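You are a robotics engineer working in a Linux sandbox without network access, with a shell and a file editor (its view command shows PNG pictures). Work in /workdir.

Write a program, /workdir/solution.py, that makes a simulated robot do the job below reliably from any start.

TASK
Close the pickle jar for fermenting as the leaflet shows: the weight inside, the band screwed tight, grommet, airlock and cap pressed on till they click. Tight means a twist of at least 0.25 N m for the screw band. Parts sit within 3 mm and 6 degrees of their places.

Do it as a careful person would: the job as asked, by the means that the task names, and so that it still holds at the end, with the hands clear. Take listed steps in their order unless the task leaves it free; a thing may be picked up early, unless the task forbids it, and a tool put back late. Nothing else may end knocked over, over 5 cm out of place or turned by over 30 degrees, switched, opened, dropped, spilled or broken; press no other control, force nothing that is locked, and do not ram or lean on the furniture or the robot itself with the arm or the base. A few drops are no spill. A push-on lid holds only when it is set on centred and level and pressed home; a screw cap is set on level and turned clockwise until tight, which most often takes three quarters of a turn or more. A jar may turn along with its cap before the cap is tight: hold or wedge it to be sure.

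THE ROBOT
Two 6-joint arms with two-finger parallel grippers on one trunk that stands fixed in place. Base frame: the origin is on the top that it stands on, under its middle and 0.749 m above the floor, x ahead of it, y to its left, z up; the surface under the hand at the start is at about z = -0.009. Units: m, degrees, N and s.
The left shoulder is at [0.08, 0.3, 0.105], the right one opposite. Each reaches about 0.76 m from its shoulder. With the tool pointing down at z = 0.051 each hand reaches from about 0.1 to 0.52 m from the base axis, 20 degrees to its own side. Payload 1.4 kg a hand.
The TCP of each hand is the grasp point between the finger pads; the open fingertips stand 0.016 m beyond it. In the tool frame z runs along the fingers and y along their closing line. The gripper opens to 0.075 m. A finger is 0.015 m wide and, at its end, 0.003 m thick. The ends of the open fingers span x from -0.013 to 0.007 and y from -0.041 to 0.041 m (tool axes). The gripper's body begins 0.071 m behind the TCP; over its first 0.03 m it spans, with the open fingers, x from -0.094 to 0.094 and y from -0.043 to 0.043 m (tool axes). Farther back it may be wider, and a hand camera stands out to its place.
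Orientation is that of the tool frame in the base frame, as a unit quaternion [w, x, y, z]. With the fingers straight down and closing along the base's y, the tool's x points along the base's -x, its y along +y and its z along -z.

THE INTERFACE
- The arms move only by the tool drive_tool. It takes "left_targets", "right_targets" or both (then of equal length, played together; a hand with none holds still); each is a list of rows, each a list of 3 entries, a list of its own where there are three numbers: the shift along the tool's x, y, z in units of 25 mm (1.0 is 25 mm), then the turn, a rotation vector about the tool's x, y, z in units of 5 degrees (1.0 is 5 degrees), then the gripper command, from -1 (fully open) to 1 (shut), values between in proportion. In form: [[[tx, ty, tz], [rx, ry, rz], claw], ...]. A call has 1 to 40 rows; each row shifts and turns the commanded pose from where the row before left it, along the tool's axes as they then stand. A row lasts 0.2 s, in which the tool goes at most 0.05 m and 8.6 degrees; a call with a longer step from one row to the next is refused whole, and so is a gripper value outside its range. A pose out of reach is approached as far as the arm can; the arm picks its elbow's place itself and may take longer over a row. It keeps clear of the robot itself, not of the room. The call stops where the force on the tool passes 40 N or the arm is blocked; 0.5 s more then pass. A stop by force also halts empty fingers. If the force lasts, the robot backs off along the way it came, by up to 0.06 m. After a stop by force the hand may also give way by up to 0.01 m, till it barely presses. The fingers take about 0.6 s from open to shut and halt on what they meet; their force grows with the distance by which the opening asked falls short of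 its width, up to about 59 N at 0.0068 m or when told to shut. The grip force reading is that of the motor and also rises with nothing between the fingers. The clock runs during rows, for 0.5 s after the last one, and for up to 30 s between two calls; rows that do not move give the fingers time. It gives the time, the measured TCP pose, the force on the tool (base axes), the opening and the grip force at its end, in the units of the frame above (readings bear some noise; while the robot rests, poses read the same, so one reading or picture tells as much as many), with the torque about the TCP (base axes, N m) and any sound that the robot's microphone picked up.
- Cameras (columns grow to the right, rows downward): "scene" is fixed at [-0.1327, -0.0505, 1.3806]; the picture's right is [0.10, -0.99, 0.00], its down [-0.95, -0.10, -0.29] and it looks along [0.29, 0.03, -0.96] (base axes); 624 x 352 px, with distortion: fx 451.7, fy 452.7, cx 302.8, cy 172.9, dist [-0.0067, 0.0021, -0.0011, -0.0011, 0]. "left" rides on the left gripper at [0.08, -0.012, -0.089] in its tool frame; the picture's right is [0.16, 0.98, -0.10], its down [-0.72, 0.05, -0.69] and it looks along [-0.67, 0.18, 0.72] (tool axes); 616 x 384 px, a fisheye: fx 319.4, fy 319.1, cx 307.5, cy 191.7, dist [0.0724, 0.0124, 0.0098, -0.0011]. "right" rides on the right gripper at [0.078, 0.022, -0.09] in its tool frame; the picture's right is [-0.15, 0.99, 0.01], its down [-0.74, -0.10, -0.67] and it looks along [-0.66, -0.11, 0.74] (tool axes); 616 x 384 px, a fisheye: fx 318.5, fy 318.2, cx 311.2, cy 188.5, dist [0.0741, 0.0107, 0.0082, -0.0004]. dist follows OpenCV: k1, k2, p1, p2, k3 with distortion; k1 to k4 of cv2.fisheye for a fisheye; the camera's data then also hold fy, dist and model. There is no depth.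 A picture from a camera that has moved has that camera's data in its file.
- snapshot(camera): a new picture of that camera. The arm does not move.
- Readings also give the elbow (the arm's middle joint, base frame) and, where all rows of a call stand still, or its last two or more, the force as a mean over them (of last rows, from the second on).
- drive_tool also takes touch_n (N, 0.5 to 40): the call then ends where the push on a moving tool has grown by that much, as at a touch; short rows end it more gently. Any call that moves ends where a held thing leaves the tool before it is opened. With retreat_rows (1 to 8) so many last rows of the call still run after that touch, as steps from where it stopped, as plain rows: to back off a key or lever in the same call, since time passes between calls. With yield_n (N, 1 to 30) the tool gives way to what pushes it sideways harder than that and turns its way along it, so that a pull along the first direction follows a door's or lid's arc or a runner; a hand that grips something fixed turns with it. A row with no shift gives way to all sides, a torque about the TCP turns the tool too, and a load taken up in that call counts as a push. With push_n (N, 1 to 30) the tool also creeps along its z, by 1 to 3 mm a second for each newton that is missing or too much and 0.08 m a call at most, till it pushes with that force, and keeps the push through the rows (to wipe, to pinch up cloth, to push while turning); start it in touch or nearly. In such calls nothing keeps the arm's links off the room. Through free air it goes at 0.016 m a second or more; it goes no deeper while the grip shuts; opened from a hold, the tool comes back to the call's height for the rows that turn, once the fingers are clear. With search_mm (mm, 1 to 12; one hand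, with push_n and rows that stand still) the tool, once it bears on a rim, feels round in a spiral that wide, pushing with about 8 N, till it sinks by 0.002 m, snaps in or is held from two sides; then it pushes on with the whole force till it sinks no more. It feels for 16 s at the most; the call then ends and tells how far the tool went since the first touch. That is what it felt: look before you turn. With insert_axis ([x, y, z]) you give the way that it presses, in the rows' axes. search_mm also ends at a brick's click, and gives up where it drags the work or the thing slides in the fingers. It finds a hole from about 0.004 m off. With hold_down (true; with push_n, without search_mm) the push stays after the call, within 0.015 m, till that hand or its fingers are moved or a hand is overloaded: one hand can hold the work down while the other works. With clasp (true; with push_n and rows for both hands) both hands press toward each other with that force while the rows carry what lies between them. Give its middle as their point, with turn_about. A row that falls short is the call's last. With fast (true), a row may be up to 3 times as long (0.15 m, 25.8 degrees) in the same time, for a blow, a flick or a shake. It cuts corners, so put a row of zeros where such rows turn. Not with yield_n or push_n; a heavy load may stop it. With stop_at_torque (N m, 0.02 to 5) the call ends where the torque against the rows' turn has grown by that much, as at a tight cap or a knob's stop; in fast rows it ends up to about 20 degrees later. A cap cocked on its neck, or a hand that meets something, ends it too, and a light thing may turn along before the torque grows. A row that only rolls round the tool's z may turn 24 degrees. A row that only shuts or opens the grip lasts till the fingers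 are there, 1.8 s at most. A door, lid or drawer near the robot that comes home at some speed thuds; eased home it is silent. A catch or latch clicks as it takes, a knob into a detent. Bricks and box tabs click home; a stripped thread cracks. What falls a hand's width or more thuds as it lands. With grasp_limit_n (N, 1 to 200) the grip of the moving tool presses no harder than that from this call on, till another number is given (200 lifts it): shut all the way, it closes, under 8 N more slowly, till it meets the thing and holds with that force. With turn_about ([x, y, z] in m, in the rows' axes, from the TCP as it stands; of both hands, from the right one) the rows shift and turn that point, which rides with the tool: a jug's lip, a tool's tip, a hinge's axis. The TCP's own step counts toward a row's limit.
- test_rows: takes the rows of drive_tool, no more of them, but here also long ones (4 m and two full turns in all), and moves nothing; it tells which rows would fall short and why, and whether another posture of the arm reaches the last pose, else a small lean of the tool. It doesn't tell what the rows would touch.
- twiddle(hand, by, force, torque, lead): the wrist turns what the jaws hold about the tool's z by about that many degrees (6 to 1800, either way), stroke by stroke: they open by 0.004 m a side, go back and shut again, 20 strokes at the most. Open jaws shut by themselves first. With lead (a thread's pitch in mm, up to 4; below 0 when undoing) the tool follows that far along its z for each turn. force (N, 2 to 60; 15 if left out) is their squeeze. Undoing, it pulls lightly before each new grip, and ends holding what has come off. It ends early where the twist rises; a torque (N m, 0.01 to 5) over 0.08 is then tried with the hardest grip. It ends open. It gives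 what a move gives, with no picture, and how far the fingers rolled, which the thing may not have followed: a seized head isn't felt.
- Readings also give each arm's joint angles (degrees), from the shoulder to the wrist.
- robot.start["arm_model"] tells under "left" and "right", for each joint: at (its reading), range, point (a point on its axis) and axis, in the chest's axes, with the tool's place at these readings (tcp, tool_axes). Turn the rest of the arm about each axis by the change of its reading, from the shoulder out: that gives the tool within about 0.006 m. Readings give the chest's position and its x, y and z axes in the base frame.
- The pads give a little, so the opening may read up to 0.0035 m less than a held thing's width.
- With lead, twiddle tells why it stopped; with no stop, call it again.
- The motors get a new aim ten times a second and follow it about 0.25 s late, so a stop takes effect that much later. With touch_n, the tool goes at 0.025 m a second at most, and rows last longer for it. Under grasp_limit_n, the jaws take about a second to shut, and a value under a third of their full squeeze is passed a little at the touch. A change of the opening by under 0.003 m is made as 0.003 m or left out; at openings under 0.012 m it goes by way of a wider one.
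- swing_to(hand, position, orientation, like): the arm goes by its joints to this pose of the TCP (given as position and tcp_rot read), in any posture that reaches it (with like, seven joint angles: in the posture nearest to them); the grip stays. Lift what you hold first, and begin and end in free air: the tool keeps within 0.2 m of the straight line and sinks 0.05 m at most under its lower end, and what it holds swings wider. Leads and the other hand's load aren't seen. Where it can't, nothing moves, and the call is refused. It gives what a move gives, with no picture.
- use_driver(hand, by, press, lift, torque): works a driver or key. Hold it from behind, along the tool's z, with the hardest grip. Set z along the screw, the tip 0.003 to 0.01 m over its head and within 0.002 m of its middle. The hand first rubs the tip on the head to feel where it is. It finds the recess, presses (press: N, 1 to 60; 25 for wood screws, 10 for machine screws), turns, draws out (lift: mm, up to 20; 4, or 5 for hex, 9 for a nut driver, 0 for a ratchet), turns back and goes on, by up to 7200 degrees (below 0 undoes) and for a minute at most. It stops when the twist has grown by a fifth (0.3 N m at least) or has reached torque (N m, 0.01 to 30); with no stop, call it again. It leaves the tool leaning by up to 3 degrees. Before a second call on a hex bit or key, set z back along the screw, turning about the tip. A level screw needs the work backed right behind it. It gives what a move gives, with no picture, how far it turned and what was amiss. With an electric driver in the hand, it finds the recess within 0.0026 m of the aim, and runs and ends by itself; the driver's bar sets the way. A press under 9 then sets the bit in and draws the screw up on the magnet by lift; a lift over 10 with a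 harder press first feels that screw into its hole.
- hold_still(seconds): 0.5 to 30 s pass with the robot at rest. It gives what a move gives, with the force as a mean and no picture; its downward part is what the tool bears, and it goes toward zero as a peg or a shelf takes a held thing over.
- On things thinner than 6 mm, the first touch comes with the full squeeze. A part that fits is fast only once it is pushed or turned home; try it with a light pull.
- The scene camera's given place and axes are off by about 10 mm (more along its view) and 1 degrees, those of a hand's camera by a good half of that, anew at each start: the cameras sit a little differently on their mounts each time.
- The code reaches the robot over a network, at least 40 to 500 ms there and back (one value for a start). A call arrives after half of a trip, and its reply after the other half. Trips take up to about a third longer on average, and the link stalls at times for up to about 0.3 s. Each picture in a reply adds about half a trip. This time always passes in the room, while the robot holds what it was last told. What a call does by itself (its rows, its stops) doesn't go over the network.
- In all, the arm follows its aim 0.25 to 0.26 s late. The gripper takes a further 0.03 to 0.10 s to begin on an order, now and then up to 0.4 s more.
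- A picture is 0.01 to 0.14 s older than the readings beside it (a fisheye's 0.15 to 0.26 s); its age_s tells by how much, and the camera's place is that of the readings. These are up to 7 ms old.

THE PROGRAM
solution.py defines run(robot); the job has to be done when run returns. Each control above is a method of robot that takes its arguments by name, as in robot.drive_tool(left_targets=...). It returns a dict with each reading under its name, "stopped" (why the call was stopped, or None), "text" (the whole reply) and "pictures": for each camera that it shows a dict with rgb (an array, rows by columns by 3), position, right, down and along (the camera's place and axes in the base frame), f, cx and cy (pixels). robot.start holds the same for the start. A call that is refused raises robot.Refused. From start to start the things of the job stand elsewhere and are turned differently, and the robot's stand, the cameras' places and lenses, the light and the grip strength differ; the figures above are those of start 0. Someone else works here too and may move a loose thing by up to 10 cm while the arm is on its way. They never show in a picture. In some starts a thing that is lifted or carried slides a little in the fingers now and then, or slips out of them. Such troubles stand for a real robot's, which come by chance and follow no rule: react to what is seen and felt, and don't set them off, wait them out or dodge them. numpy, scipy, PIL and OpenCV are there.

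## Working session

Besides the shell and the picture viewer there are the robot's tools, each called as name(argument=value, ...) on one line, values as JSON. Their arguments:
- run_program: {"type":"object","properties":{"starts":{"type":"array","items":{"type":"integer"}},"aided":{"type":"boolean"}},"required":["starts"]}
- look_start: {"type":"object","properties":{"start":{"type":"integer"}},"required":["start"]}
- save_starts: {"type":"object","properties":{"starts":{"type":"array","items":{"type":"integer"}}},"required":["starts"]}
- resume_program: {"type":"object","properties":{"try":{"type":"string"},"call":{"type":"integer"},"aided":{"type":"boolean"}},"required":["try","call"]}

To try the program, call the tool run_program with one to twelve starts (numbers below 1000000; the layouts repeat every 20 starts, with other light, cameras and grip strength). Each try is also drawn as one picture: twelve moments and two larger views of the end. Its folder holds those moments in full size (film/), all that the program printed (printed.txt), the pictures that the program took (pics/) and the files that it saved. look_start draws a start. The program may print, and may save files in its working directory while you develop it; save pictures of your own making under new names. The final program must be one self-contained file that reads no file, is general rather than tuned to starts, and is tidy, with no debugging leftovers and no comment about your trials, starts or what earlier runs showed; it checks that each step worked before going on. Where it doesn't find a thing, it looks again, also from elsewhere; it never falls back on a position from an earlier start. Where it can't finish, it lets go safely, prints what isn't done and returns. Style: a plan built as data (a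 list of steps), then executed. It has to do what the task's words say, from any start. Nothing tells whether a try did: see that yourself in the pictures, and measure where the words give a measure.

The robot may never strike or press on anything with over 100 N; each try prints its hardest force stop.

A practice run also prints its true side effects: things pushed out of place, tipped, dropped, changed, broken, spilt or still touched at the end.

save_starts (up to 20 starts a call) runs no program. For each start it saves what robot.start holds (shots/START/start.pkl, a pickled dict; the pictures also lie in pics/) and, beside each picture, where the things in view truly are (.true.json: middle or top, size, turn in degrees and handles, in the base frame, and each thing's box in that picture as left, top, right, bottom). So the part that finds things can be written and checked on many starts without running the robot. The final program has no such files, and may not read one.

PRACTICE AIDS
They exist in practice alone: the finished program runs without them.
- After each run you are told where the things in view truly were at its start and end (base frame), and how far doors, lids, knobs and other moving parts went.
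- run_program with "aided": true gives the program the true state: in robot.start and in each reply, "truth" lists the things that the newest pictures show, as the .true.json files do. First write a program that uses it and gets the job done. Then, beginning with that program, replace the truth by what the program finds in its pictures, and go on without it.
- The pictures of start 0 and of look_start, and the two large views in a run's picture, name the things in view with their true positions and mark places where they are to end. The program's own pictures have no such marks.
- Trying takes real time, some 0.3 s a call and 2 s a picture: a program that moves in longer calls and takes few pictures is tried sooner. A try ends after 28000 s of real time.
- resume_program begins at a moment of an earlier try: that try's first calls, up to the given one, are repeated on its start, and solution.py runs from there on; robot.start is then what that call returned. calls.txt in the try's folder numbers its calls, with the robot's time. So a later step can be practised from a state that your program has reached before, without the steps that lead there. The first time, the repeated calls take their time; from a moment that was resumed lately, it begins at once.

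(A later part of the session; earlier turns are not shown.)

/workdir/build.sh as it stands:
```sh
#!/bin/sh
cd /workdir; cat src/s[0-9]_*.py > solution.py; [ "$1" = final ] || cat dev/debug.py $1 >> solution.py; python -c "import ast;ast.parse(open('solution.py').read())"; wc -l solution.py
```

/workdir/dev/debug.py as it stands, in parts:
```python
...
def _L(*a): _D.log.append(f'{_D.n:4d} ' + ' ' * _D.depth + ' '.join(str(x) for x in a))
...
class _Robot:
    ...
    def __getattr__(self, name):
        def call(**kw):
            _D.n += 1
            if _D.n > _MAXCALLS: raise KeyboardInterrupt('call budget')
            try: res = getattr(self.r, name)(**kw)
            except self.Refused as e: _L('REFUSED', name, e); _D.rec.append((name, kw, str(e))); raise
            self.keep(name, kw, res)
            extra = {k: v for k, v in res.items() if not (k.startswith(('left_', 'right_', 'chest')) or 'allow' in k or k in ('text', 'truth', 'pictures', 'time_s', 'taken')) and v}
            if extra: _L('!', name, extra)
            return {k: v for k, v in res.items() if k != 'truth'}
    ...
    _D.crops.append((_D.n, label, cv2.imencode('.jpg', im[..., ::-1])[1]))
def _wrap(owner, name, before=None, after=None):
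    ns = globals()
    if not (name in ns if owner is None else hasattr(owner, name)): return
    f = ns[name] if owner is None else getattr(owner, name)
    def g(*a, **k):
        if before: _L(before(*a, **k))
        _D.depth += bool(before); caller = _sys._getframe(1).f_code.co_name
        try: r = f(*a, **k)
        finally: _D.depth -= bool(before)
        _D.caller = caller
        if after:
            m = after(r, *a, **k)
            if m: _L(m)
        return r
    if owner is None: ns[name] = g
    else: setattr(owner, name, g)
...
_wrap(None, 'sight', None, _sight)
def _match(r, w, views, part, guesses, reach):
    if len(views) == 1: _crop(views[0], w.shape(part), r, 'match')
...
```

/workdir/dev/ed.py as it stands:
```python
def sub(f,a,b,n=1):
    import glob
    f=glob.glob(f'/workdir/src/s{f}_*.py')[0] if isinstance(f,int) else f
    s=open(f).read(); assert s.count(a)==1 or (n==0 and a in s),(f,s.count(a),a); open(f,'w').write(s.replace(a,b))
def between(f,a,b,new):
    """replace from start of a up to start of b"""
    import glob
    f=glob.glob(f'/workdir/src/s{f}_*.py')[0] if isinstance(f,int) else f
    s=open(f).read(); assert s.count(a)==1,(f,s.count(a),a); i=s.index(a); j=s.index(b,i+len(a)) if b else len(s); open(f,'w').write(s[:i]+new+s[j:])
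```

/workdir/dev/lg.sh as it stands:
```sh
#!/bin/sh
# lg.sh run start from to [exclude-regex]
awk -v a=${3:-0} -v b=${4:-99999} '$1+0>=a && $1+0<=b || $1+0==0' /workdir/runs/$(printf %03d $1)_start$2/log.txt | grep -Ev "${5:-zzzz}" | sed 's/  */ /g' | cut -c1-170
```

run_program(starts=[1,19,14,3], aided=true)

```text
start 1: the program ran to its end; ended at 95 s after 29 calls; force stops 0; side effects: none; picture: runs/015_start1/film.png
truly, at the start (base frame, m): pickle jar middle [0.296, 0.099, 0.07], turned 83.0 degrees; glass weight middle [0.449, 0.319, 0.02], turned -75.0 degrees; sealing ring middle [0.273, 0.254, 0.012], turned 104.0 degrees; vented lid middle [0.386, 0.144, 0.013], turned -142.0 degrees; airlock float middle [0.245, -0.146, 0.008], turned 49.0 degrees; screw band middle [0.251, 0.348, 0.018], turned -170.0 degrees; grommet middle [0.183, -0.078, 0.015], turned 115.0 degrees; airlock middle [0.373, 0.004, 0.042], turned -93.0 degrees; airlock cap middle [0.36, -0.094, 0.014], turned 46.0 degrees; pickling board middle [0.328, 0.127, 0.009], turned -93.0 degrees; pickling leaflet middle [0.584, -0.095, 0.126], turned -93.0 degrees
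truly, at the end (base frame, m): pickle jar middle [0.296, 0.099, 0.07], turned 83.0 degrees; glass weight middle [0.449, 0.319, 0.02], turned -75.0 degrees; sealing ring middle [0.273, 0.254, 0.012], turned 104.0 degrees; vented lid middle [0.386, 0.144, 0.013], turned -142.0 degrees; airlock float middle [0.245, -0.146, 0.008], turned 49.0 degrees; screw band middle [0.251, 0.348, 0.018], turned -170.0 degrees; grommet middle [0.183, -0.078, 0.015], turned 115.0 degrees; airlock middle [0.373, 0.004, 0.042], turned -93.0 degrees; airlock cap middle [0.36, -0.094, 0.014], turned 46.0 degrees; pickling board middle [0.328, 0.127, 0.009], turned -93.0 degrees; vinegar cruet middle [0.124, -0.688, 0.065], turned -131.0 degrees; pickling leaflet middle [0.584, -0.095, 0.126], turned -93.0 degrees; cruet stand middle [0.268, -0.736, 0.008], turned -141.0 degrees
  if not world.note(part, world.match([self.look(arm)], part, guesses, 0.014, 0.7)):
                            ~~~~~~~~~~~^^^^^^^^^^^^^^^^^^^^^^^^^^^^^^^^^^^^^^^^^^^^^
  File "solution.py", line 1657, in g
    m = after(r, *a, **k)
TypeError: _match() takes 6 positional arguments but 7 were given

start 19: the program ran to its end; ended at 91 s after 29 calls; force stops 0; side effects: none; picture: runs/015_start19/film.png
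truly, at the start (base frame, m): pickle jar middle [0.193, -0.049, 0.077], turned 5.0 degrees; glass weight middle [0.463, 0.271, 0.026], turned 99.0 degrees; sealing ring middle [0.373, 0.367, 0.004], turned 166.0 degrees; vented lid middle [0.248, 0.291, 0.019], turned 44.0 degrees; airlock float middle [0.18, 0.069, 0.03], turned -148.0 degrees; screw band middle [0.388, 0.037, 0.025], turned -134.0 degrees; grommet middle [0.375, 0.251, 0.022], turned 138.0 degrees; airlock middle [0.334, -0.029, 0.048], turned -103.0 degrees; airlock cap middle [0.274, -0.167, 0.006], turned 168.0 degrees; pickling leaflet middle [0.528, -0.141, 0.132], turned -102.0 degrees; pickling board middle [0.313, 0.1, 0.016], turned -103.0 degrees
truly, at the end (base frame, m): pickle jar middle [0.193, -0.049, 0.077], turned 5.0 degrees; glass weight middle [0.463, 0.271, 0.026], turned 99.0 degrees; sealing ring middle [0.373, 0.367, 0.004], turned 166.0 degrees; vented lid middle [0.248, 0.291, 0.019], turned 44.0 degrees; airlock float middle [0.18, 0.069, 0.03], turned -148.0 degrees; screw band middle [0.388, 0.037, 0.025], turned -134.0 degrees; grommet middle [0.375, 0.251, 0.022], turned 138.0 degrees; airlock middle [0.334, -0.029, 0.048], turned -103.0 degrees; airlock cap middle [0.274, -0.167, 0.006], turned 168.0 degrees; pickling board middle [0.313, 0.1, 0.016], turned -103.0 degrees; cruet stand middle [0.11, -0.71, 0.015], turned -103.0 degrees; vinegar cruet middle [0.0, -0.683, 0.072], turned -137.0 degrees; cruet leaflet middle [0.358, -0.805, 0.132], turned -103.0 degrees; pickling leaflet middle [0.528, -0.141, 0.132], turned -102.0 degrees
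  if not world.note(part, world.match([self.look(arm)], part, guesses, 0.014, 0.7)):
                            ~~~~~~~~~~~^^^^^^^^^^^^^^^^^^^^^^^^^^^^^^^^^^^^^^^^^^^^^
  File "solution.py", line 1657, in g
    m = after(r, *a, **k)
TypeError: _match() takes 6 positional arguments but 7 were given

start 14: the program ran to its end; ended at 85 s after 29 calls; force stops 0; side effects: none; picture: runs/015_start14/film.png
truly, at the start (base frame, m): pickle jar middle [0.28, 0.072, 0.069], turned 22.0 degrees; glass weight middle [0.278, -0.092, 0.019], turned -42.0 degrees; sealing ring middle [0.432, 0.167, 0.011], turned 12.0 degrees; vented lid middle [0.414, 0.084, 0.012], turned -59.0 degrees; airlock float middle [0.266, -0.21, 0.022], turned -90.0 degrees; screw band middle [0.199, 0.041, 0.017], turned -172.0 degrees; grommet middle [0.164, -0.115, 0.014], turned 41.0 degrees; airlock middle [0.348, -0.124, 0.041], turned -174.0 degrees; airlock cap middle [0.419, -0.194, 0.013], turned -157.0 degrees; pickling leaflet middle [0.59, -0.221, 0.125], turned -87.0 degrees; pickling board middle [0.302, -0.002, 0.008], turned -92.0 degrees
truly, at the end (base frame, m): pickle jar middle [0.28, 0.072, 0.069], turned 22.0 degrees; glass weight middle [0.278, -0.092, 0.019], turned -42.0 degrees; sealing ring middle [0.432, 0.167, 0.011], turned 12.0 degrees; vented lid middle [0.414, 0.084, 0.012], turned -59.0 degrees; airlock float middle [0.266, -0.21, 0.022], turned -90.0 degrees; screw band middle [0.199, 0.041, 0.017], turned -172.0 degrees; grommet middle [0.164, -0.115, 0.014], turned 41.0 degrees; airlock middle [0.348, -0.124, 0.041], turned -174.0 degrees; airlock cap middle [0.419, -0.194, 0.013], turned -157.0 degrees; pickling board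 middle [0.302, -0.002, 0.008], turned -92.0 degrees; pickling leaflet middle [0.59, -0.221, 0.125], turned -87.0 degrees
  if not world.note(part, world.match([self.look(arm)], part, guesses, 0.014, 0.7)):
                            ~~~~~~~~~~~^^^^^^^^^^^^^^^^^^^^^^^^^^^^^^^^^^^^^^^^^^^^^
  File "solution.py", line 1657, in g
    m = after(r, *a, **k)
TypeError: _match() takes 6 positional arguments but 7 were given

start 3: the program ran to its end; ended at 90 s after 29 calls; force stops 0; side effects: none; picture: runs/015_start3/film.png
truly, at the start (base frame, m): pickle jar middle [0.212, 0.128, 0.073], turned -126.0 degrees; glass weight middle [0.439, 0.057, 0.022], turned 24.0 degrees; sealing ring middle [0.416, 0.121, 0.015], turned 28.0 degrees; vented lid middle [0.31, -0.096, 0.015], turned -83.0 degrees; airlock float middle [0.409, -0.086, 0.026], turned -55.0 degrees; screw band middle [0.35, 0.158, 0.021], turned -111.0 degrees; grommet middle [0.216, -0.019, 0.018], turned -179.0 degrees; airlock middle [0.347, -0.177, 0.044], turned -95.0 degrees; airlock cap middle [0.29, -0.267, 0.017], turned -90.0 degrees; pickling leaflet middle [0.55, -0.255, 0.128], turned -97.0 degrees; pickling board middle [0.309, -0.053, 0.012], turned -95.0 degrees
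truly, at the end (base frame, m): pickle jar middle [0.212, 0.128, 0.073], turned -126.0 degrees; glass weight middle [0.439, 0.057, 0.022], turned 24.0 degrees; sealing ring middle [0.416, 0.121, 0.015], turned 28.0 degrees; vented lid middle [0.31, -0.096, 0.015], turned -83.0 degrees; airlock float middle [0.409, -0.086, 0.026], turned -55.0 degrees; screw band middle [0.35, 0.158, 0.021], turned -111.0 degrees; grommet middle [0.216, -0.019, 0.018], turned -179.0 degrees; airlock middle [0.347, -0.177, 0.044], turned -95.0 degrees; airlock cap middle [0.29, -0.267, 0.017], turned -90.0 degrees; pickling board middle [0.309, -0.053, 0.012], turned -95.0 degrees; pickling leaflet middle [0.55, -0.255, 0.128], turned -97.0 degrees; vinegar cruet middle [0.093, -0.796, 0.068], turned -98.0 degrees
  if not world.note(part, world.match([self.look(arm)], part, guesses, 0.014, 0.7)):
                            ~~~~~~~~~~~^^^^^^^^^^^^^^^^^^^^^^^^^^^^^^^^^^^^^^^^^^^^^
  File "solution.py", line 1657, in g
    m = after(r, *a, **k)
TypeError: _match() takes 6 positional arguments but 7 were given
```

```bash
cd /workdir/dev && python - <<'EOF'
from ed import *
sub('debug.py',"def _wrap(owner","def _safe(f, *a, **k):\n    try: return f(*a, **k)\n    except Exception as e: return f'DEBUG ERROR {e!r}'\ndef _wrap(owner")
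sub('debug.py',"_L(before(*a, **k))","_L(_safe(before, *a, **k))")
sub('debug.py',"m = after(r, *a, **k)","m = _safe(after, r, *a, **k)")
sub('debug.py',"part, guesses, reach):","part, *a):")
EOF
cd ..; ./build.sh; python -m pyflakes solution.py 2>&1 | head
```

```text
1711 solution.py
python3.13: No module named pyflakes
```

run_program(starts=[1,19,14,3], aided=true)

```text
start 1: the program ran to its end; ended at 901 s after 480 calls; force stops 3, the hardest at 40 N; side effects: pickle grommet is still touched; picture: runs/016_start1/film.png
truly, at the start (base frame, m): pickle jar middle [0.296, 0.099, 0.07], turned 83.0 degrees; glass weight middle [0.449, 0.319, 0.02], turned -75.0 degrees; sealing ring middle [0.273, 0.254, 0.012], turned 104.0 degrees; vented lid middle [0.386, 0.144, 0.013], turned -142.0 degrees; airlock float middle [0.245, -0.146, 0.008], turned 49.0 degrees; screw band middle [0.251, 0.348, 0.018], turned -170.0 degrees; grommet middle [0.183, -0.078, 0.015], turned 115.0 degrees; airlock middle [0.373, 0.004, 0.042], turned -93.0 degrees; airlock cap middle [0.36, -0.094, 0.014], turned 46.0 degrees; pickling board middle [0.328, 0.127, 0.009], turned -93.0 degrees; pickling leaflet middle [0.584, -0.095, 0.126], turned -93.0 degrees
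truly, at the end (base frame, m): pickle jar middle [0.232, 0.004, 0.07], turned 60.0 degrees; glass weight middle [0.233, 0.006, 0.118], turned -132.0 degrees; vented lid middle [0.231, 0.004, 0.134], turned -179.0 degrees; airlock float middle [0.245, -0.146, 0.008], turned 49.0 degrees; screw band middle [0.232, 0.004, 0.131], turned -84.0 degrees; grommet middle [0.217, -0.464, 0.263], turned 10.0 degrees; airlock middle [0.373, 0.005, 0.042], turned -93.0 degrees; airlock cap middle [0.36, -0.093, 0.014], turned 46.0 degrees; vinegar cruet middle [0.124, -0.688, 0.065], turned -131.0 degrees; cruet stand middle [0.268, -0.736, 0.008], turned -141.0 degrees
366 Setback: the grommet did not click.
422 Setback: the grommet did not click.
476 Setback: the grommet did not click.
477 Not done: press the grommet into the lid; press the airlock into the grommet; put the float into the airlock; press the cap on the airlock

start 19: the program ran to its end; ended at 209 s after 104 calls; force stops 0; side effects: none; picture: runs/016_start19/film.png
truly, at the start (base frame, m): pickle jar middle [0.193, -0.049, 0.077], turned 5.0 degrees; glass weight middle [0.463, 0.271, 0.026], turned 99.0 degrees; sealing ring middle [0.373, 0.367, 0.004], turned 166.0 degrees; vented lid middle [0.248, 0.291, 0.019], turned 44.0 degrees; airlock float middle [0.18, 0.069, 0.03], turned -148.0 degrees; screw band middle [0.388, 0.037, 0.025], turned -134.0 degrees; grommet middle [0.375, 0.251, 0.022], turned 138.0 degrees; airlock middle [0.334, -0.029, 0.048], turned -103.0 degrees; airlock cap middle [0.274, -0.167, 0.006], turned 168.0 degrees; pickling leaflet middle [0.528, -0.141, 0.132], turned -102.0 degrees; pickling board middle [0.313, 0.1, 0.016], turned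 -103.0 degrees
truly, at the end (base frame, m): pickle jar middle [0.193, -0.049, 0.077], turned 5.0 degrees; glass weight middle [0.195, -0.051, 0.124], turned 37.0 degrees; sealing ring middle [0.373, 0.367, 0.004], turned 166.0 degrees; vented lid middle [0.249, 0.291, 0.019], turned 44.0 degrees; airlock float middle [0.18, 0.069, 0.03], turned -148.0 degrees; grommet middle [0.375, 0.25, 0.022], turned 138.0 degrees; airlock middle [0.334, -0.029, 0.048], turned -103.0 degrees; airlock cap middle [0.274, -0.167, 0.006], turned 168.0 degrees; cruet stand middle [0.11, -0.71, 0.015], turned -103.0 degrees; vinegar cruet middle [0.0, -0.683, 0.072], turned -137.0 degrees; cruet leaflet middle [0.358, -0.805, 0.132], turned -103.0 degrees
81 Setback: the fingers did not come down beside the sealing ring.
91 Setback: the fingers did not come down beside the sealing ring.
102 Setback: the fingers did not come down beside the sealing ring.
103 Not done: lay the sealing ring on the rim; lay the lid on the ring; screw the band tight; press the grommet into the lid; press the airlock into the grommet; put the float into the airlock; press the cap on the airlock

start 14: the program ran to its end; ended at 744 s after 471 calls; force stops 0; side effects: pickle grommet is still touched; picture: runs/016_start14/film.png
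truly, at the start (base frame, m): pickle jar middle [0.28, 0.072, 0.069], turned 22.0 degrees; glass weight middle [0.278, -0.092, 0.019], turned -42.0 degrees; sealing ring middle [0.432, 0.167, 0.011], turned 12.0 degrees; vented lid middle [0.414, 0.084, 0.012], turned -59.0 degrees; airlock float middle [0.266, -0.21, 0.022], turned -90.0 degrees; screw band middle [0.199, 0.041, 0.017], turned -172.0 degrees; grommet middle [0.164, -0.115, 0.014], turned 41.0 degrees; airlock middle [0.348, -0.124, 0.041], turned -174.0 degrees; airlock cap middle [0.419, -0.194, 0.013], turned -157.0 degrees; pickling leaflet middle [0.59, -0.221, 0.125], turned -87.0 degrees; pickling board middle [0.302, -0.002, 0.008], turned -92.0 degrees
truly, at the end (base frame, m): pickle jar middle [0.296, 0.001, 0.069], turned 4.0 degrees; glass weight middle [0.297, 0.002, 0.117], turned -59.0 degrees; vented lid middle [0.296, 0.001, 0.133], turned -102.0 degrees; airlock float middle [0.266, -0.211, 0.022], turned -90.0 degrees; screw band middle [0.296, 0.001, 0.13], turned -58.0 degrees; grommet middle [0.219, -0.448, 0.246], turned -61.0 degrees; airlock middle [0.348, -0.124, 0.041], turned -174.0 degrees; airlock cap middle [0.419, -0.194, 0.013], turned -157.0 degrees; rack upright middle [0.212, 0.76, 0.064], turned -87.0 degrees; rack upright middle [0.276, 0.764, 0.064], turned -87.0 degrees; rack upright middle [0.209, 0.82, 0.064], turned -87.0 degrees; rack upright middle [0.273, 0.824, 0.064], turned -87.0 degrees
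361 Setback: the grommet did not click.
414 Setback: the grommet did not click.
468 Setback: the grommet did not click.
469 Not done: press the grommet into the lid; press the airlock into the grommet; put the float into the airlock; press the cap on the airlock

start 3: the program ran to its end; ended at 881 s after 516 calls; force stops 0; side effects: pickle grommet is still touched; picture: runs/016_start3/film.png
truly, at the start (base frame, m): pickle jar middle [0.212, 0.128, 0.073], turned -126.0 degrees; glass weight middle [0.439, 0.057, 0.022], turned 24.0 degrees; sealing ring middle [0.416, 0.121, 0.015], turned 28.0 degrees; vented lid middle [0.31, -0.096, 0.015], turned -83.0 degrees; airlock float middle [0.409, -0.086, 0.026], turned -55.0 degrees; screw band middle [0.35, 0.158, 0.021], turned -111.0 degrees; grommet middle [0.216, -0.019, 0.018], turned -179.0 degrees; airlock middle [0.347, -0.177, 0.044], turned -95.0 degrees; airlock cap middle [0.29, -0.267, 0.017], turned -90.0 degrees; pickling leaflet middle [0.55, -0.255, 0.128], turned -97.0 degrees; pickling board middle [0.309, -0.053, 0.012], turned -95.0 degrees
truly, at the end (base frame, m): pickle jar middle [0.319, 0.005, 0.073], turned -135.0 degrees; glass weight middle [0.319, 0.003, 0.12], turned -16.0 degrees; vented lid middle [0.319, 0.005, 0.136], turned -128.0 degrees; airlock float middle [0.41, -0.087, 0.026], turned -55.0 degrees; screw band middle [0.319, 0.005, 0.133], turned 19.0 degrees; grommet middle [0.22, 0.456, 0.255], turned -136.0 degrees; airlock middle [0.348, -0.178, 0.044], turned -95.0 degrees; airlock cap middle [0.291, -0.268, 0.017], turned -90.0 degrees; pickling leaflet middle [0.55, -0.255, 0.128], turned -97.0 degrees; vinegar cruet middle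 [0.093, -0.796, 0.068], turned -98.0 degrees
160 Setback: the vented lid is nowhere to be seen.
406 Setback: the grommet did not click.
457 Setback: the grommet did not click.
513 Setback: the grommet did not click.
514 Not done: press the grommet into the lid; press the airlock into the grommet; put the float into the airlock; press the cap on the airlock
```

```bash
cd /workdir/dev; ./lg.sh 16 14 308 350 'blend|grip '; ./lg.sh 16 1 335 352 'blend|grip |sight'; ./lg.sh 16 19 72 81; grep -E "note vented" ../runs/016_start3/log.txt
```

```text
 0 survey
 308 r n5 (155 -118 44) e(1.7 -1.6 -2.2) F(-1 0 -2) Mz-0.05 w15.2 T(165 -117 27) t1
 309 r n4 (154 -118 60) e(0.6 -0.8 -1.3) F(1 -0 -2) Mz-0.01 w15.2 T(165 -117 44) t1
 310 sight check_hold ['r'] r11 s0.30 d(1.6 1.0 -1.5) ax(-0.8 -0.2) sd(1.8 1.6 2.5)
 310 hold grommet (-0.7 -0.4 0.8) ax(-9.7 -0.1)
 311 r n14 (286 -4 189) e(1.0 0.0 -0.6) F(-2 -4 -3) Mz0.02 w15.2 me(1.2 0.1 30.4) t0.5 T(1 -4 36) t1
 312 sight check_hold ['r'] r11 s0.33 d(1.9 1.1 -2.2) ax(-0.6 -0.4) sd(1.8 1.6 2.5)
 312 hold grommet (-0.7 -0.7 1.0) ax(-9.4 -0.1)
 312 sight sight_seat ['r'] r31 s0.61 d(-2.5 1.5 -0.6) ax(0.0 0.3) sd(0.6 0.5 1.4)
 312 SEAT grommet own mid(3.9 -1.5 30.8) t0.7 T(1 -4 36) t1
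 313 r n4 (282 -3 175) e(0.0 -1.0 -2.3) F(4 4 3) Mz-0.03 w19.2 me(0.0 -1.1 15.8) t0.3 T(-2 -4 21) t2
 314 l n18 (171 170 225) e(1.0 1.1 -1.0) F(-0 -1 1) Mz0.02 w74.8 T(-2 -4 21) t2
 314 watch left True q(-44 128 -96 5 -10 12) d0.34
 315 r n3 (282 -4 171) e(-0.2 -1.4 -1.7) F(3 4 3) Mz0.01 w20.4 me(-0.2 -1.5 11.4) t0.3 T(-3 -4 17) t2
 316 r n3 (282 -2 173) e(0.4 -1.1 -0.8) F(0 1 -0) Mz0.00 w20.4 me(0.5 0.1 13.5) t0.2 T(-2 -3 19) t1
 317 sight check_hold ['r'] r11 s0.53 d(0.1 -0.1 -0.2) ax(-0.5 -0.5) sd(1.6 1.5 2.4)
 317 hold grommet (-0.6 -0.8 1.1) ax(-8.9 -0.0)
 317 sight sight_seat ['r'] r31 s0.59 d(0.1 -0.1 -0.2) ax(0.0 0.3) sd(0.6 0.5 1.3)
 317 SEAT grommet own mid(0.5 0.1 13.6) t0.7 T(-2 -3 19) t1
 318 sight sight_seat ['l'] r31 s0.49 d(5.6 -4.9 0.8) ax(0.1 -0.0) sd(1.8 2.5 1.4)
 318 sight sight_seat ['l'] r11 s0.01 d(4.5 3.1 -0.3) ax(-0.4 -0.4) sd(4.7 6.6 2.6)
 318 SEAT grommet side none t0.7 T(-2 -3 19) t1
 319 r n3 (282 -2 170) e(-0.1 -0.5 -0.8) F(2 2 2) Mz0.01 w20.4 me(0.2 0.7 10.5) t0.5 T(-2 -2 16) t2
 320 r n3 (282 -1 170) e(-0.4 0.2 -0.3) F(-0 -1 0) Mz0.04 w20.4 me(-0.2 0.8 10.6) t0.1 T(-2 -2 16) t2
 321 r n3 (282 -2 170) e(0.1 0.4 -0.3) F(0 1 1) Mz0.04 w20.4 me(0.4 0.3 10.1) t0.1 T(-3 -2 16) t2
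 322 r n3 (282 -2 170) e(0.5 0.6 -0.2) F(1 1 1) Mz0.05 w20.4 me(0.4 0.3 10.1) t0.1 T(-3 -2 16) t2
 322 lower (5, 0.001)
 323 r n3 (282 -3 166) e(0.4 -0.7 -1.5) F(3 4 3) Mz0.01 w20.4 me(-0.2 -1.3 7.0) t0.4 T(-4 -3 12) t2
 324 r n3 (281 -4 165) e(-0.3 -1.7 -1.4) F(0 0 -1) Mz0.02 w20.4 me(-0.9 -1.6 5.1) t0.5 T(-4 -4 11) t2
 325 r n3 (282 -3 164) e(-0.3 -1.5 -0.1) F(1 1 1) Mz0.00 w20.4 me(-0.4 -0.4 4.3) t0.3 T(-4 -3 10) t2
 326 r n3 (282 -2 161) e(-0.2 -1.2 -0.5) F(2 3 2) Mz-0.01 w20.4 me(-0.0 0.1 1.9) t0.3 T(-3 -2 7) t2
 327 r n3 (282 -2 160) e(0.2 -0.9 -0.1) F(3 5 6) Mz0.01 w20.4 me(0.2 0.4 0.3) t0.3 T(-3 -2 6) t2
 328 r n3 (283 -2 160) e(0.2 -1.7 1.6) F(3 4 8) Mz-0.02 w20.4 me(0.5 0.1 0.1) t0.3 T(-3 -2 6) t2
 328 LOWERED 0.1 T(-3 -2 6) t2
 329 r n2 (282 -2 159) e(-0.4 -1.2 1.5) F(2 3 8) Mz0.01 w20.0 me(-0.0 0.6 -0.0) t0.3 T(-3 -2 6) t2
 329 lower (30, 0.008)
 330 r n3 (282 -2 159) e(-0.1 -0.9 1.7) F(3 4 8) Mz-0.01 w20.0 me(0.0 0.5 -0.0) t0.2 T(-3 -2 6) t2
 331 r n3 (282 -2 159) e(-0.0 -0.9 3.5) F(2 3 11) Mz0.01 w20.0 me(0.1 0.4 -0.3) t0.4 T(-3 -2 6) t2
 332 r n3 (282 -1 159) e(-0.7 -0.6 4.9) F(2 2 14) Mz0.02 w20.0 me(-0.4 0.9 -0.8) t0.4 T(-3 -2 6) t1
 333 r n3 (282 -2 158) e(-0.8 -1.2 6.5) F(1 2 17) Mz0.02 w20.0 me(-0.1 0.7 -1.3) t0.7 T(-3 -2 6) t1
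 334 r n3 (282 -2 158) e(-1.2 -1.9 8.4) F(0 0 19) Mz0.01 w20.0 me(-0.2 0.6 -1.4) t1.1 T(-3 -2 6) t1
 335 r n3 (282 -2 157) e(-1.4 -2.2 10.0) F(-0 -0 22) Mz0.02 w20.0 me(-0.2 0.6 -1.9) t1.2 T(-3 -2 6) t0
 336 r n3 (281 -2 157) e(-1.7 -2.7 11.0) F(-0 -1 24) Mz0.01 w20.0 me(-0.3 0.4 -2.8) t1.2 T(-3 -2 6) t0
 337 r n3 (281 -3 155) e(-2.4 -3.4 11.6) F(-1 -1 26) Mz-0.04 w20.0 me(-0.8 -0.2 -4.1) t1.2 T(-3 -2 6) t0
 338 r n3 (281 -3 154) e(-2.6 -3.9 12.6) F(-1 -2 27) Mz0.03 w20.0 me(-0.8 -0.1 -5.2) t1.5 T(-3 -2 6) t0
 339 r n3 (281 -3 153) e(-2.3 -3.8 13.2) F(-0 -1 27) Mz-0.03 w20.0 me(-0.5 0.1 -6.6) t1.5 T(-3 -2 6) t1
 340 r n3 (281 -2 151) e(-2.4 -3.7 13.9) F(-1 -0 30) Mz-0.01 w20.0 me(-0.4 0.2 -7.9) t1.6 T(-3 -2 6) t1
 340 LOWERED -8.1 T(-3 -2 6) t1
 341 r n5 (282 -1 162) e(0.4 0.1 -1.3) F(-0 0 0) Mz0.00 w20.0 me(0.0 1.3 2.3) t1.5 T(-4 -1 8) t1
 342 r n3 (283 -0 161) e(0.2 0.3 -1.2) F(-3 -4 -3) Mz-0.02 w20.0 me(0.8 2.1 2.1) t0.5 T(-3 0 8) t2
 343 r n3 (283 -1 163) e(0.3 0.7 -1.1) F(-1 -1 -1) Mz0.00 w20.0 me(0.7 1.5 3.1) t0.2 T(-2 -1 9) t2
 344 r n3 (282 -2 162) e(-0.1 0.4 -2.1) F(3 4 2) Mz0.00 w20.0 me(0.2 0.5 2.1) t0.3 T(-3 -2 8) t2
 345 r n3 (283 -1 162) e(0.0 0.4 -2.0) F(-0 -1 -2) Mz0.02 w20.0 me(0.6 0.7 3.0) t0.2 T(-2 -2 8) t2
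 345 lower (5, 0.001)
 346 r n3 (282 -2 161) e(-0.1 0.1 -1.6) F(3 4 2) Mz0.00 w20.0 me(0.4 0.3 1.5) t0.4 T(-3 -2 7) t3
 347 r n3 (282 -1 160) e(-0.3 0.4 -0.5) F(3 4 4) Mz-0.02 w20.0 me(0.3 1.0 0.5) t0.3 T(-2 -2 6) t2
 348 r n3 (282 -1 160) e(-0.6 0.1 1.2) F(3 4 8) Mz0.01 w20.0 me(0.5 0.9 0.1) t0.3 T(-2 -2 6) t2
 348 LOWERED 0.1 T(-2 -2 6) t2
 349 r n2 (282 -1 160) e(-0.6 0.1 1.2) F(3 3 8) Mz0.03 w20.0 me(0.5 0.9 0.1) t0.3 T(-2 -2 6) t2
 349 lower (30, 0.008)
 350 r n3 (282 -1 160) e(-0.4 0.3 0.2) F(3 3 8) Mz0.03 w20.0 me(0.5 0.9 0.1) t0.3 T(-2 -2 6) t2
 0 survey
 335 r n3 (232 -4 156) e(6.8 12.3 12.4) F(0 -1 18) Mz-0.02 w19.8 me(-0.9 -1.0 1.7) t0.6 T(-1 -1 3) t1
 336 r n3 (232 -4 155) e(8.8 15.6 14.1) F(-0 -3 19) Mz-0.03 w19.8 me(-1.0 -1.1 0.8) t0.5 T(-1 -1 3) t1
 337 r n3 (232 -4 153) e(10.1 17.8 14.7) F(-0 -2 21) Mz0.09 w19.8 me(-0.9 -1.0 -0.9) t0.6 T(-1 -1 3) t0
 338 r n3 (232 -5 152) e(11.0 18.7 15.9) F(-1 -1 20) Mz0.00 w19.8 me(-0.9 -1.5 -1.9) t0.6 T(-1 -1 3) t0
 339 r n3 (232 -5 150) e(10.3 17.9 15.8) F(-0 -1 23) Mz0.00 w19.8 me(-1.4 -2.1 -4.1) t0.5 T(-1 -1 3) t0
 340 r n3 (231 -6 150) e(11.6 19.9 17.6) F(-0 -2 26) Mz0.06 w19.8 me(-1.7 -2.8 -4.6) t0.6 T(-1 0 3) t1
 341 r n3 (231 -7 149) e(13.8 22.8 19.4) F(-1 -3 29) Mz0.02 w19.8 me(-1.7 -3.6 -5.2) t0.5 T(-1 0 3) t1
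 342 r n3 (232 -8 148) e(16.7 26.7 21.3) F(-2 -3 32) Mz0.00 w19.8 me(-1.5 -4.3 -5.8) t0.6 T(-1 0 3) t1
 343 ! drive_tool {'stopped': 'stopped in row 3 (right hand): the force on the tool passed its limit at 40 N (the readings are from after the stop); the commanded pose is
 343 r n3 (233 -4 156) e(0.0 0.0 0.0) F(0 -1 40) Mz-0.04 w19.8 me(0.1 -0.3 2.2) t2.7 T(0 0 3) t1
 343 LOWERED 1.8 T(0 0 3) t1
 344 ! drive_tool {'stops so far': '1, the hardest at 40 N'}
 344 r n3 (233 -4 157) e(0.0 -0.0 -3.4) F(-2 -3 6) Mz-0.02 w19.8 me(0.1 -0.4 3.1) t2.1 T(0 0 3) t1
 345 ! drive_tool {'stops so far': '1, the hardest at 40 N'}
 345 r n3 (234 -4 157) e(-0.1 -1.3 -3.5) F(-2 -4 8) Mz-0.04 w19.8 me(0.5 -0.6 2.6) t0.6 T(0 0 3) t2
 346 ! drive_tool {'stops so far': '1, the hardest at 40 N'}
 346 r n3 (234 -4 157) e(0.1 -2.4 -5.8) F(-1 -1 6) Mz-0.02 w19.8 me(0.7 -0.9 3.1) t1.0 T(0 0 3) t3
 347 ! drive_tool {'stops so far': '1, the hardest at 40 N'}
 347 r n3 (233 -3 158) e(-0.3 -3.1 -7.7) F(-1 -1 1) Mz-0.01 w19.8 me(0.1 -0.3 3.7) t0.9 T(0 0 3) t3
 348 ! drive_tool {'stops so far': '1, the hardest at 40 N'}
 348 r n3 (234 -4 158) e(-0.2 -4.2 -9.3) F(2 3 2) Mz-0.01 w19.8 me(0.5 -0.6 4.1) t0.3 T(0 0 3) t2
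 348 lower (5, 0.001)
 349 ! drive_tool {'stops so far': '1, the hardest at 40 N'}
 349 r n3 (234 -4 158) e(-0.4 -5.2 -7.5) F(2 2 6) Mz-0.01 w19.8 me(0.2 -0.4 3.6) t0.3 T(0 0 3) t2
 350 ! drive_tool {'stops so far': '1, the hardest at 40 N'}
 350 r n3 (233 -3 157) e(-1.3 -5.5 -5.8) F(1 1 9) Mz-0.01 w19.8 me(-0.5 0.1 3.3) t0.3 T(0 0 3) t2
 351 ! drive_tool {'stops so far': '1, the hardest at 40 N'}
 351 r n3 (234 -4 157) e(1.8 -2.0 -3.3) F(-0 -2 8) Mz-0.01 w19.8 me(0.3 -0.4 2.7) t0.4 T(0 0 3) t1
 352 ! drive_tool {'stops so far': '1, the hardest at 40 N'}
 352 r n3 (233 -3 156) e(0.8 -3.9 -2.1) F(-3 -5 12) Mz-0.01 w19.8 me(0.1 -0.3 2.1) t0.2 T(0 0 3) t2
 352 LOWERED 2.1 T(0 0 3) t2
 0 survey
 72 l n22 (375 341 66) e(-2.0 -1.6 0.6) F(-1 0 1) Mz0.01 w24.8 T(373 367 4) t0
 73 note sealing ring True s0.72 (375 370 4) t0.3 T(373 367 4) t0
 73 grip left cost 2.6 q(9 75 -97 33 4 -19) pitch 10
 74 l n6 (381 345 32) e(-1.1 -1.3 3.8) F(1 1 9) Mz0.03 w24.8 T(373 367 4) t0
 75 l n3 (380 347 31) e(-2.5 -1.2 6.0) F(-0 0 15) Mz0.00 w24.8 T(373 367 4) t0
 76 l n3 (381 345 31) e(-3.3 -2.5 7.7) F(-4 1 20) Mz-0.01 w24.5 T(373 367 4) t0
 77 l n3 (380 345 30) e(-4.4 -4.0 9.2) F(-3 2 25) Mz0.00 w24.5 T(373 367 4) t0
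 77 lower (4, 0.005)
 78 l n3 (380 345 29) e(-6.6 -5.7 9.7) F(-3 1 27) Mz-0.02 w24.5 T(373 367 4) t0
 79 l n3 (380 346 27) e(-8.5 -6.1 9.6) F(-4 0 28) Mz-0.02 w24.5 T(373 367 4) t0
 80 l n3 (380 346 27) e(-10.4 -6.6 11.1) F(-5 -0 30) Mz-0.04 w24.5 T(373 367 4) t0
 81 l n3 (378 346 25) e(-11.7 -7.0 11.9) F(-6 -0 31) Mz0.00 w24.5 T(373 367 4) t0
 81 LOWERED 8.5 
 81 PRINT Setback: the fingers did not come down beside the sealing ring.
 81 recover
  27  note vented lid False s0.06 (164 -253 23) t25.4 T(310 -96 15) t0
 138    note vented lid False s0.10 (238 -54 14) t0.4 T(310 -96 15) t0
 149    note vented lid False s0.05 (256 -133 13) t1.1 T(310 -96 15) t0
 160    note vented lid False s-0.00 (201 9 36) t141.2 T(310 -96 15) t0
 160    note vented lid False s-0.00 (201 9 36) t141.2 T(310 -96 15) t0
 163    note vented lid True s0.78 (302 -97 19) t1.0 T(310 -96 15) t0
 165    note vented lid True s0.71 (301 -97 17) t0.0 T(310 -96 15) t0
```

```bash
cd /workdir/dev && sed -i "s/or 'allow' in k or/or 'allow' in k or 'so far' in k or/" debug.py; ./lg.sh 16 1 310 334 'blend|grip |sight|watch'; echo; ./lg.sh 16 3 362 386 'blend|grip |sight|watch'; for s in 1 3; do awk '/pick grommet/{f=1} /pick airlock/{f=0} f' ../runs/007_start$s/printed.txt | tail -42 | head -26| cut -c1-130; done
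```

```text
 0 survey
 310 r n12 (237 -4 189) e(0.9 0.5 2.0) F(-2 -2 -3) Mz-0.04 w16.2 me(0.9 0.5 33.1) t0.2 T(2 0 34) t2
 311 hold grommet (0.4 0.0 -0.1) ax(-23.4 0.1)
 311 SEAT grommet own mid(2.4 1.1 31.1) t0.2 T(2 0 34) t2
 312 r n4 (235 -3 177) e(1.1 2.1 2.9) F(0 1 -0) Mz-0.02 w20.1 me(1.0 2.1 20.9) t0.3 T(1 0 22) t2
 313 l n20 (133 146 229) e(-0.9 0.3 1.0) F(-0 -0 2) Mz-0.02 w74.9 T(1 0 21) t2
 314 r n3 (235 -3 171) e(0.7 2.0 2.6) F(1 1 2) Mz0.01 w20.5 me(0.6 2.0 15.6) t0.4 T(1 0 17) t2
 315 r n3 (234 -5 168) e(0.7 1.5 1.4) F(2 3 2) Mz-0.03 w20.5 me(0.1 -0.1 12.3) t0.3 T(0 -2 13) t2
 316 hold grommet (-0.1 -0.1 -1.1) ax(-23.4 0.1)
 316 SEAT grommet own mid(1.5 -0.4 10.9) t0.3 T(0 -2 13) t2
 317 SEAT grommet side mid(-0.4 -0.7 13.8) t0.3 T(0 -2 13) t2
 318 r n3 (234 -4 168) e(0.7 0.7 2.1) F(-1 -2 -1) Mz-0.04 w20.5 me(0.2 -0.9 13.1) t0.3 T(1 -1 13) t2
 319 hold grommet (-0.4 -0.2 -1.6) ax(-23.4 0.1)
 319 SEAT grommet own mid(1.5 -0.2 11.5) t0.3 T(1 -1 13) t2
 320 SEAT grommet side mid(-0.6 0.4 9.4) t0.3 T(1 -1 13) t2
 321 r n3 (233 -3 165) e(0.3 1.8 3.1) F(1 -0 1) Mz0.01 w20.5 me(-0.3 0.2 11.0) t0.3 T(0 0 10) t2
 322 r n3 (234 -4 163) e(0.6 1.1 2.1) F(1 1 1) Mz-0.03 w20.5 me(0.2 -0.7 9.3) t0.3 T(0 -1 9) t2
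 323 r n3 (234 -2 164) e(1.1 2.4 1.8) F(-1 -3 -2) Mz-0.02 w20.5 me(0.5 1.2 9.5) t0.2 T(0 1 9) t2
 324 r n3 (233 -3 163) e(0.7 2.5 0.7) F(2 1 0) Mz0.01 w20.5 me(-0.3 0.3 8.8) t0.1 T(0 0 8) t2
 324 lower (5, 0.001)
 325 r n3 (233 -4 161) e(0.2 1.9 1.5) F(1 0 1) Mz-0.03 w20.5 me(-0.5 -0.6 7.3) t0.1 T(-1 -1 7) t2
 326 r n3 (233 -4 160) e(-0.3 1.7 2.0) F(1 2 2) Mz0.00 w20.5 me(-0.8 -0.4 5.8) t0.1 T(-1 -1 5) t2
 327 r n3 (233 -4 158) e(0.8 2.2 2.3) F(2 3 3) Mz0.05 w20.5 me(0.2 -0.9 3.8) t0.1 T(-1 -1 3) t2
 328 r n3 (234 -4 158) e(2.2 3.4 4.2) F(-1 -0 3) Mz-0.01 w20.5 me(0.4 -1.0 3.3) t0.1 T(-1 -1 3) t2
 329 r n3 (233 -4 157) e(1.8 3.2 6.2) F(1 1 9) Mz0.04 w20.5 me(-0.5 -0.9 3.2) t0.0 T(-1 -1 3) t2
 329 LOWERED 3.2 T(-1 -1 3) t2
 330 r n2 (232 -4 157) e(1.5 3.5 6.1) F(1 1 9) Mz0.00 w19.8 me(-0.8 -0.6 3.1) t0.1 T(-1 -1 3) t2
 330 lower (30, 0.008)
 331 r n3 (233 -4 158) e(0.0 0.3 3.4) F(-1 -2 4) Mz0.02 w19.8 me(-0.3 -0.6 3.5) t0.1 T(-1 -1 3) t2
 332 r n3 (233 -4 157) e(-0.5 0.1 5.1) F(1 0 9) Mz0.00 w19.8 me(-0.6 -0.4 3.2) t0.0 T(-1 -1 3) t2
 333 r n3 (233 -4 157) e(3.1 5.0 7.9) F(0 1 12) Mz0.00 w19.8 me(-0.3 -1.0 2.8) t0.3 T(-1 -1 3) t1
 334 r n3 (233 -4 156) e(4.8 8.6 10.0) F(0 -1 15) Mz0.02 w19.8 me(-0.7 -0.9 2.1) t0.6 T(-1 -1 3) t1

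 0 survey
 362 l n3 (307 9 169) e(-0.5 0.2 0.7) F(-3 3 -2) Mz0.00 w21.3 me(-0.4 -0.1 9.9) t0.1 T(0 0 9) t5
 362 lower (5, 0.001)
 363 l n3 (307 9 166) e(-0.9 0.6 0.1) F(2 -1 2) Mz-0.01 w21.3 me(-0.8 0.4 7.3) t0.3 T(0 1 6) t5
 364 l n3 (308 8 164) e(-0.5 0.2 0.3) F(-1 2 -0) Mz0.03 w21.3 me(0.0 -0.3 5.5) t0.3 T(0 0 5) t5
 365 l n3 (308 9 161) e(-0.5 0.5 -0.4) F(3 -4 3) Mz0.00 w21.3 me(-0.0 0.2 2.8) t0.3 T(0 0 1) t5
 366 l n3 (308 9 161) e(0.2 -0.1 1.0) F(-2 2 1) Mz-0.02 w21.3 me(0.0 0.3 2.1) t0.6 T(0 0 1) t5
 367 l n3 (307 9 160) e(-0.6 0.5 2.5) F(0 -0 6) Mz-0.03 w21.3 me(-0.3 -0.0 1.7) t0.4 T(0 0 1) t5
 368 l n3 (307 9 160) e(0.6 -0.8 4.1) F(1 -1 9) Mz0.01 w21.3 me(-0.4 0.3 1.1) t0.2 T(0 0 1) t4
 368 LOWERED 1.1 T(0 0 1) t4
 369 l n2 (307 9 160) e(0.5 -0.8 4.0) F(1 -1 11) Mz0.01 w20.7 me(-0.5 0.3 1.0) t0.0 T(0 0 1) t4
 369 lower (30, 0.008)
 370 l n3 (308 9 160) e(0.1 1.2 2.9) F(-3 3 5) Mz0.03 w20.7 me(0.5 0.7 1.2) t0.3 T(0 0 1) t4
 371 l n3 (307 9 160) e(-0.1 0.8 4.6) F(1 -1 12) Mz0.03 w20.7 me(-0.1 -0.1 0.9) t0.3 T(0 0 1) t4
 372 l n3 (306 9 159) e(1.3 -2.1 6.5) F(1 -1 15) Mz0.01 w20.7 me(-1.0 -0.3 0.4) t0.4 T(0 0 1) t4
 373 l n3 (307 9 158) e(3.5 -3.0 8.2) F(-0 1 16) Mz0.00 w20.7 me(-0.1 0.3 -0.1) t0.6 T(0 0 1) t3
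 374 l n3 (307 9 158) e(3.5 -3.3 9.8) F(-0 0 19) Mz0.03 w20.7 me(-0.4 0.2 -0.5) t0.9 T(0 0 2) t3
 375 l n3 (306 9 157) e(4.0 -4.7 11.4) F(-2 3 21) Mz-0.01 w20.7 me(-0.9 -0.0 -1.0) t0.9 T(0 0 2) t3
 376 l n3 (306 10 156) e(4.0 -4.8 12.1) F(-1 1 23) Mz-0.03 w20.7 me(-1.5 0.7 -2.4) t0.9 T(0 0 2) t2
 377 l n3 (306 10 155) e(4.7 -5.7 12.7) F(-1 1 25) Mz0.02 w20.7 me(-1.7 0.7 -3.9) t0.8 T(0 0 2) t2
 378 l n3 (306 10 153) e(5.4 -6.2 12.9) F(-1 2 25) Mz-0.04 w20.7 me(-1.6 0.8 -5.7) t1.0 T(0 0 2) t2
 379 l n3 (306 9 151) e(5.4 -6.9 13.5) F(-2 3 25) Mz-0.03 w20.7 me(-1.6 0.4 -7.1) t1.1 T(0 0 2) t2
 380 l n3 (306 10 151) e(5.4 -6.8 15.1) F(-0 1 30) Mz-0.03 w20.7 me(-1.7 0.5 -7.5) t1.2 T(0 0 2) t1
 381 l n3 (306 10 151) e(7.5 -8.5 17.1) F(-2 2 31) Mz-0.01 w20.7 me(-1.5 0.9 -7.7) t1.3 T(0 0 2) t1
 382 l n3 (306 10 150) e(8.0 -8.4 18.7) F(-0 1 37) Mz0.03 w20.7 me(-1.2 1.2 -8.1) t1.4 T(0 0 2) t1
 382 LOWERED -8.2 T(0 0 2) t1
 383 l n5 (307 9 162) e(0.9 -0.3 -0.5) F(-2 2 -2) Mz0.00 w20.7 me(-0.1 0.0 3.1) t1.2 T(0 0 2) t3
 384 l n3 (308 9 161) e(-0.2 1.4 -0.7) F(-4 4 -3) Mz0.02 w20.7 me(0.4 -0.2 2.7) t0.4 T(0 -1 2) t5
 385 l n3 (308 9 162) e(-0.3 2.0 -1.3) F(3 -2 2) Mz0.05 w20.7 me(0.5 0.0 3.2) t0.3 T(0 0 2) t4
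 386 l n3 (308 9 162) e(-0.7 2.6 -1.5) F(-3 3 -3) Mz-0.01 w20.7 me(0.2 0.0 3.7) t0.3 T(0 -1 2) t4
```

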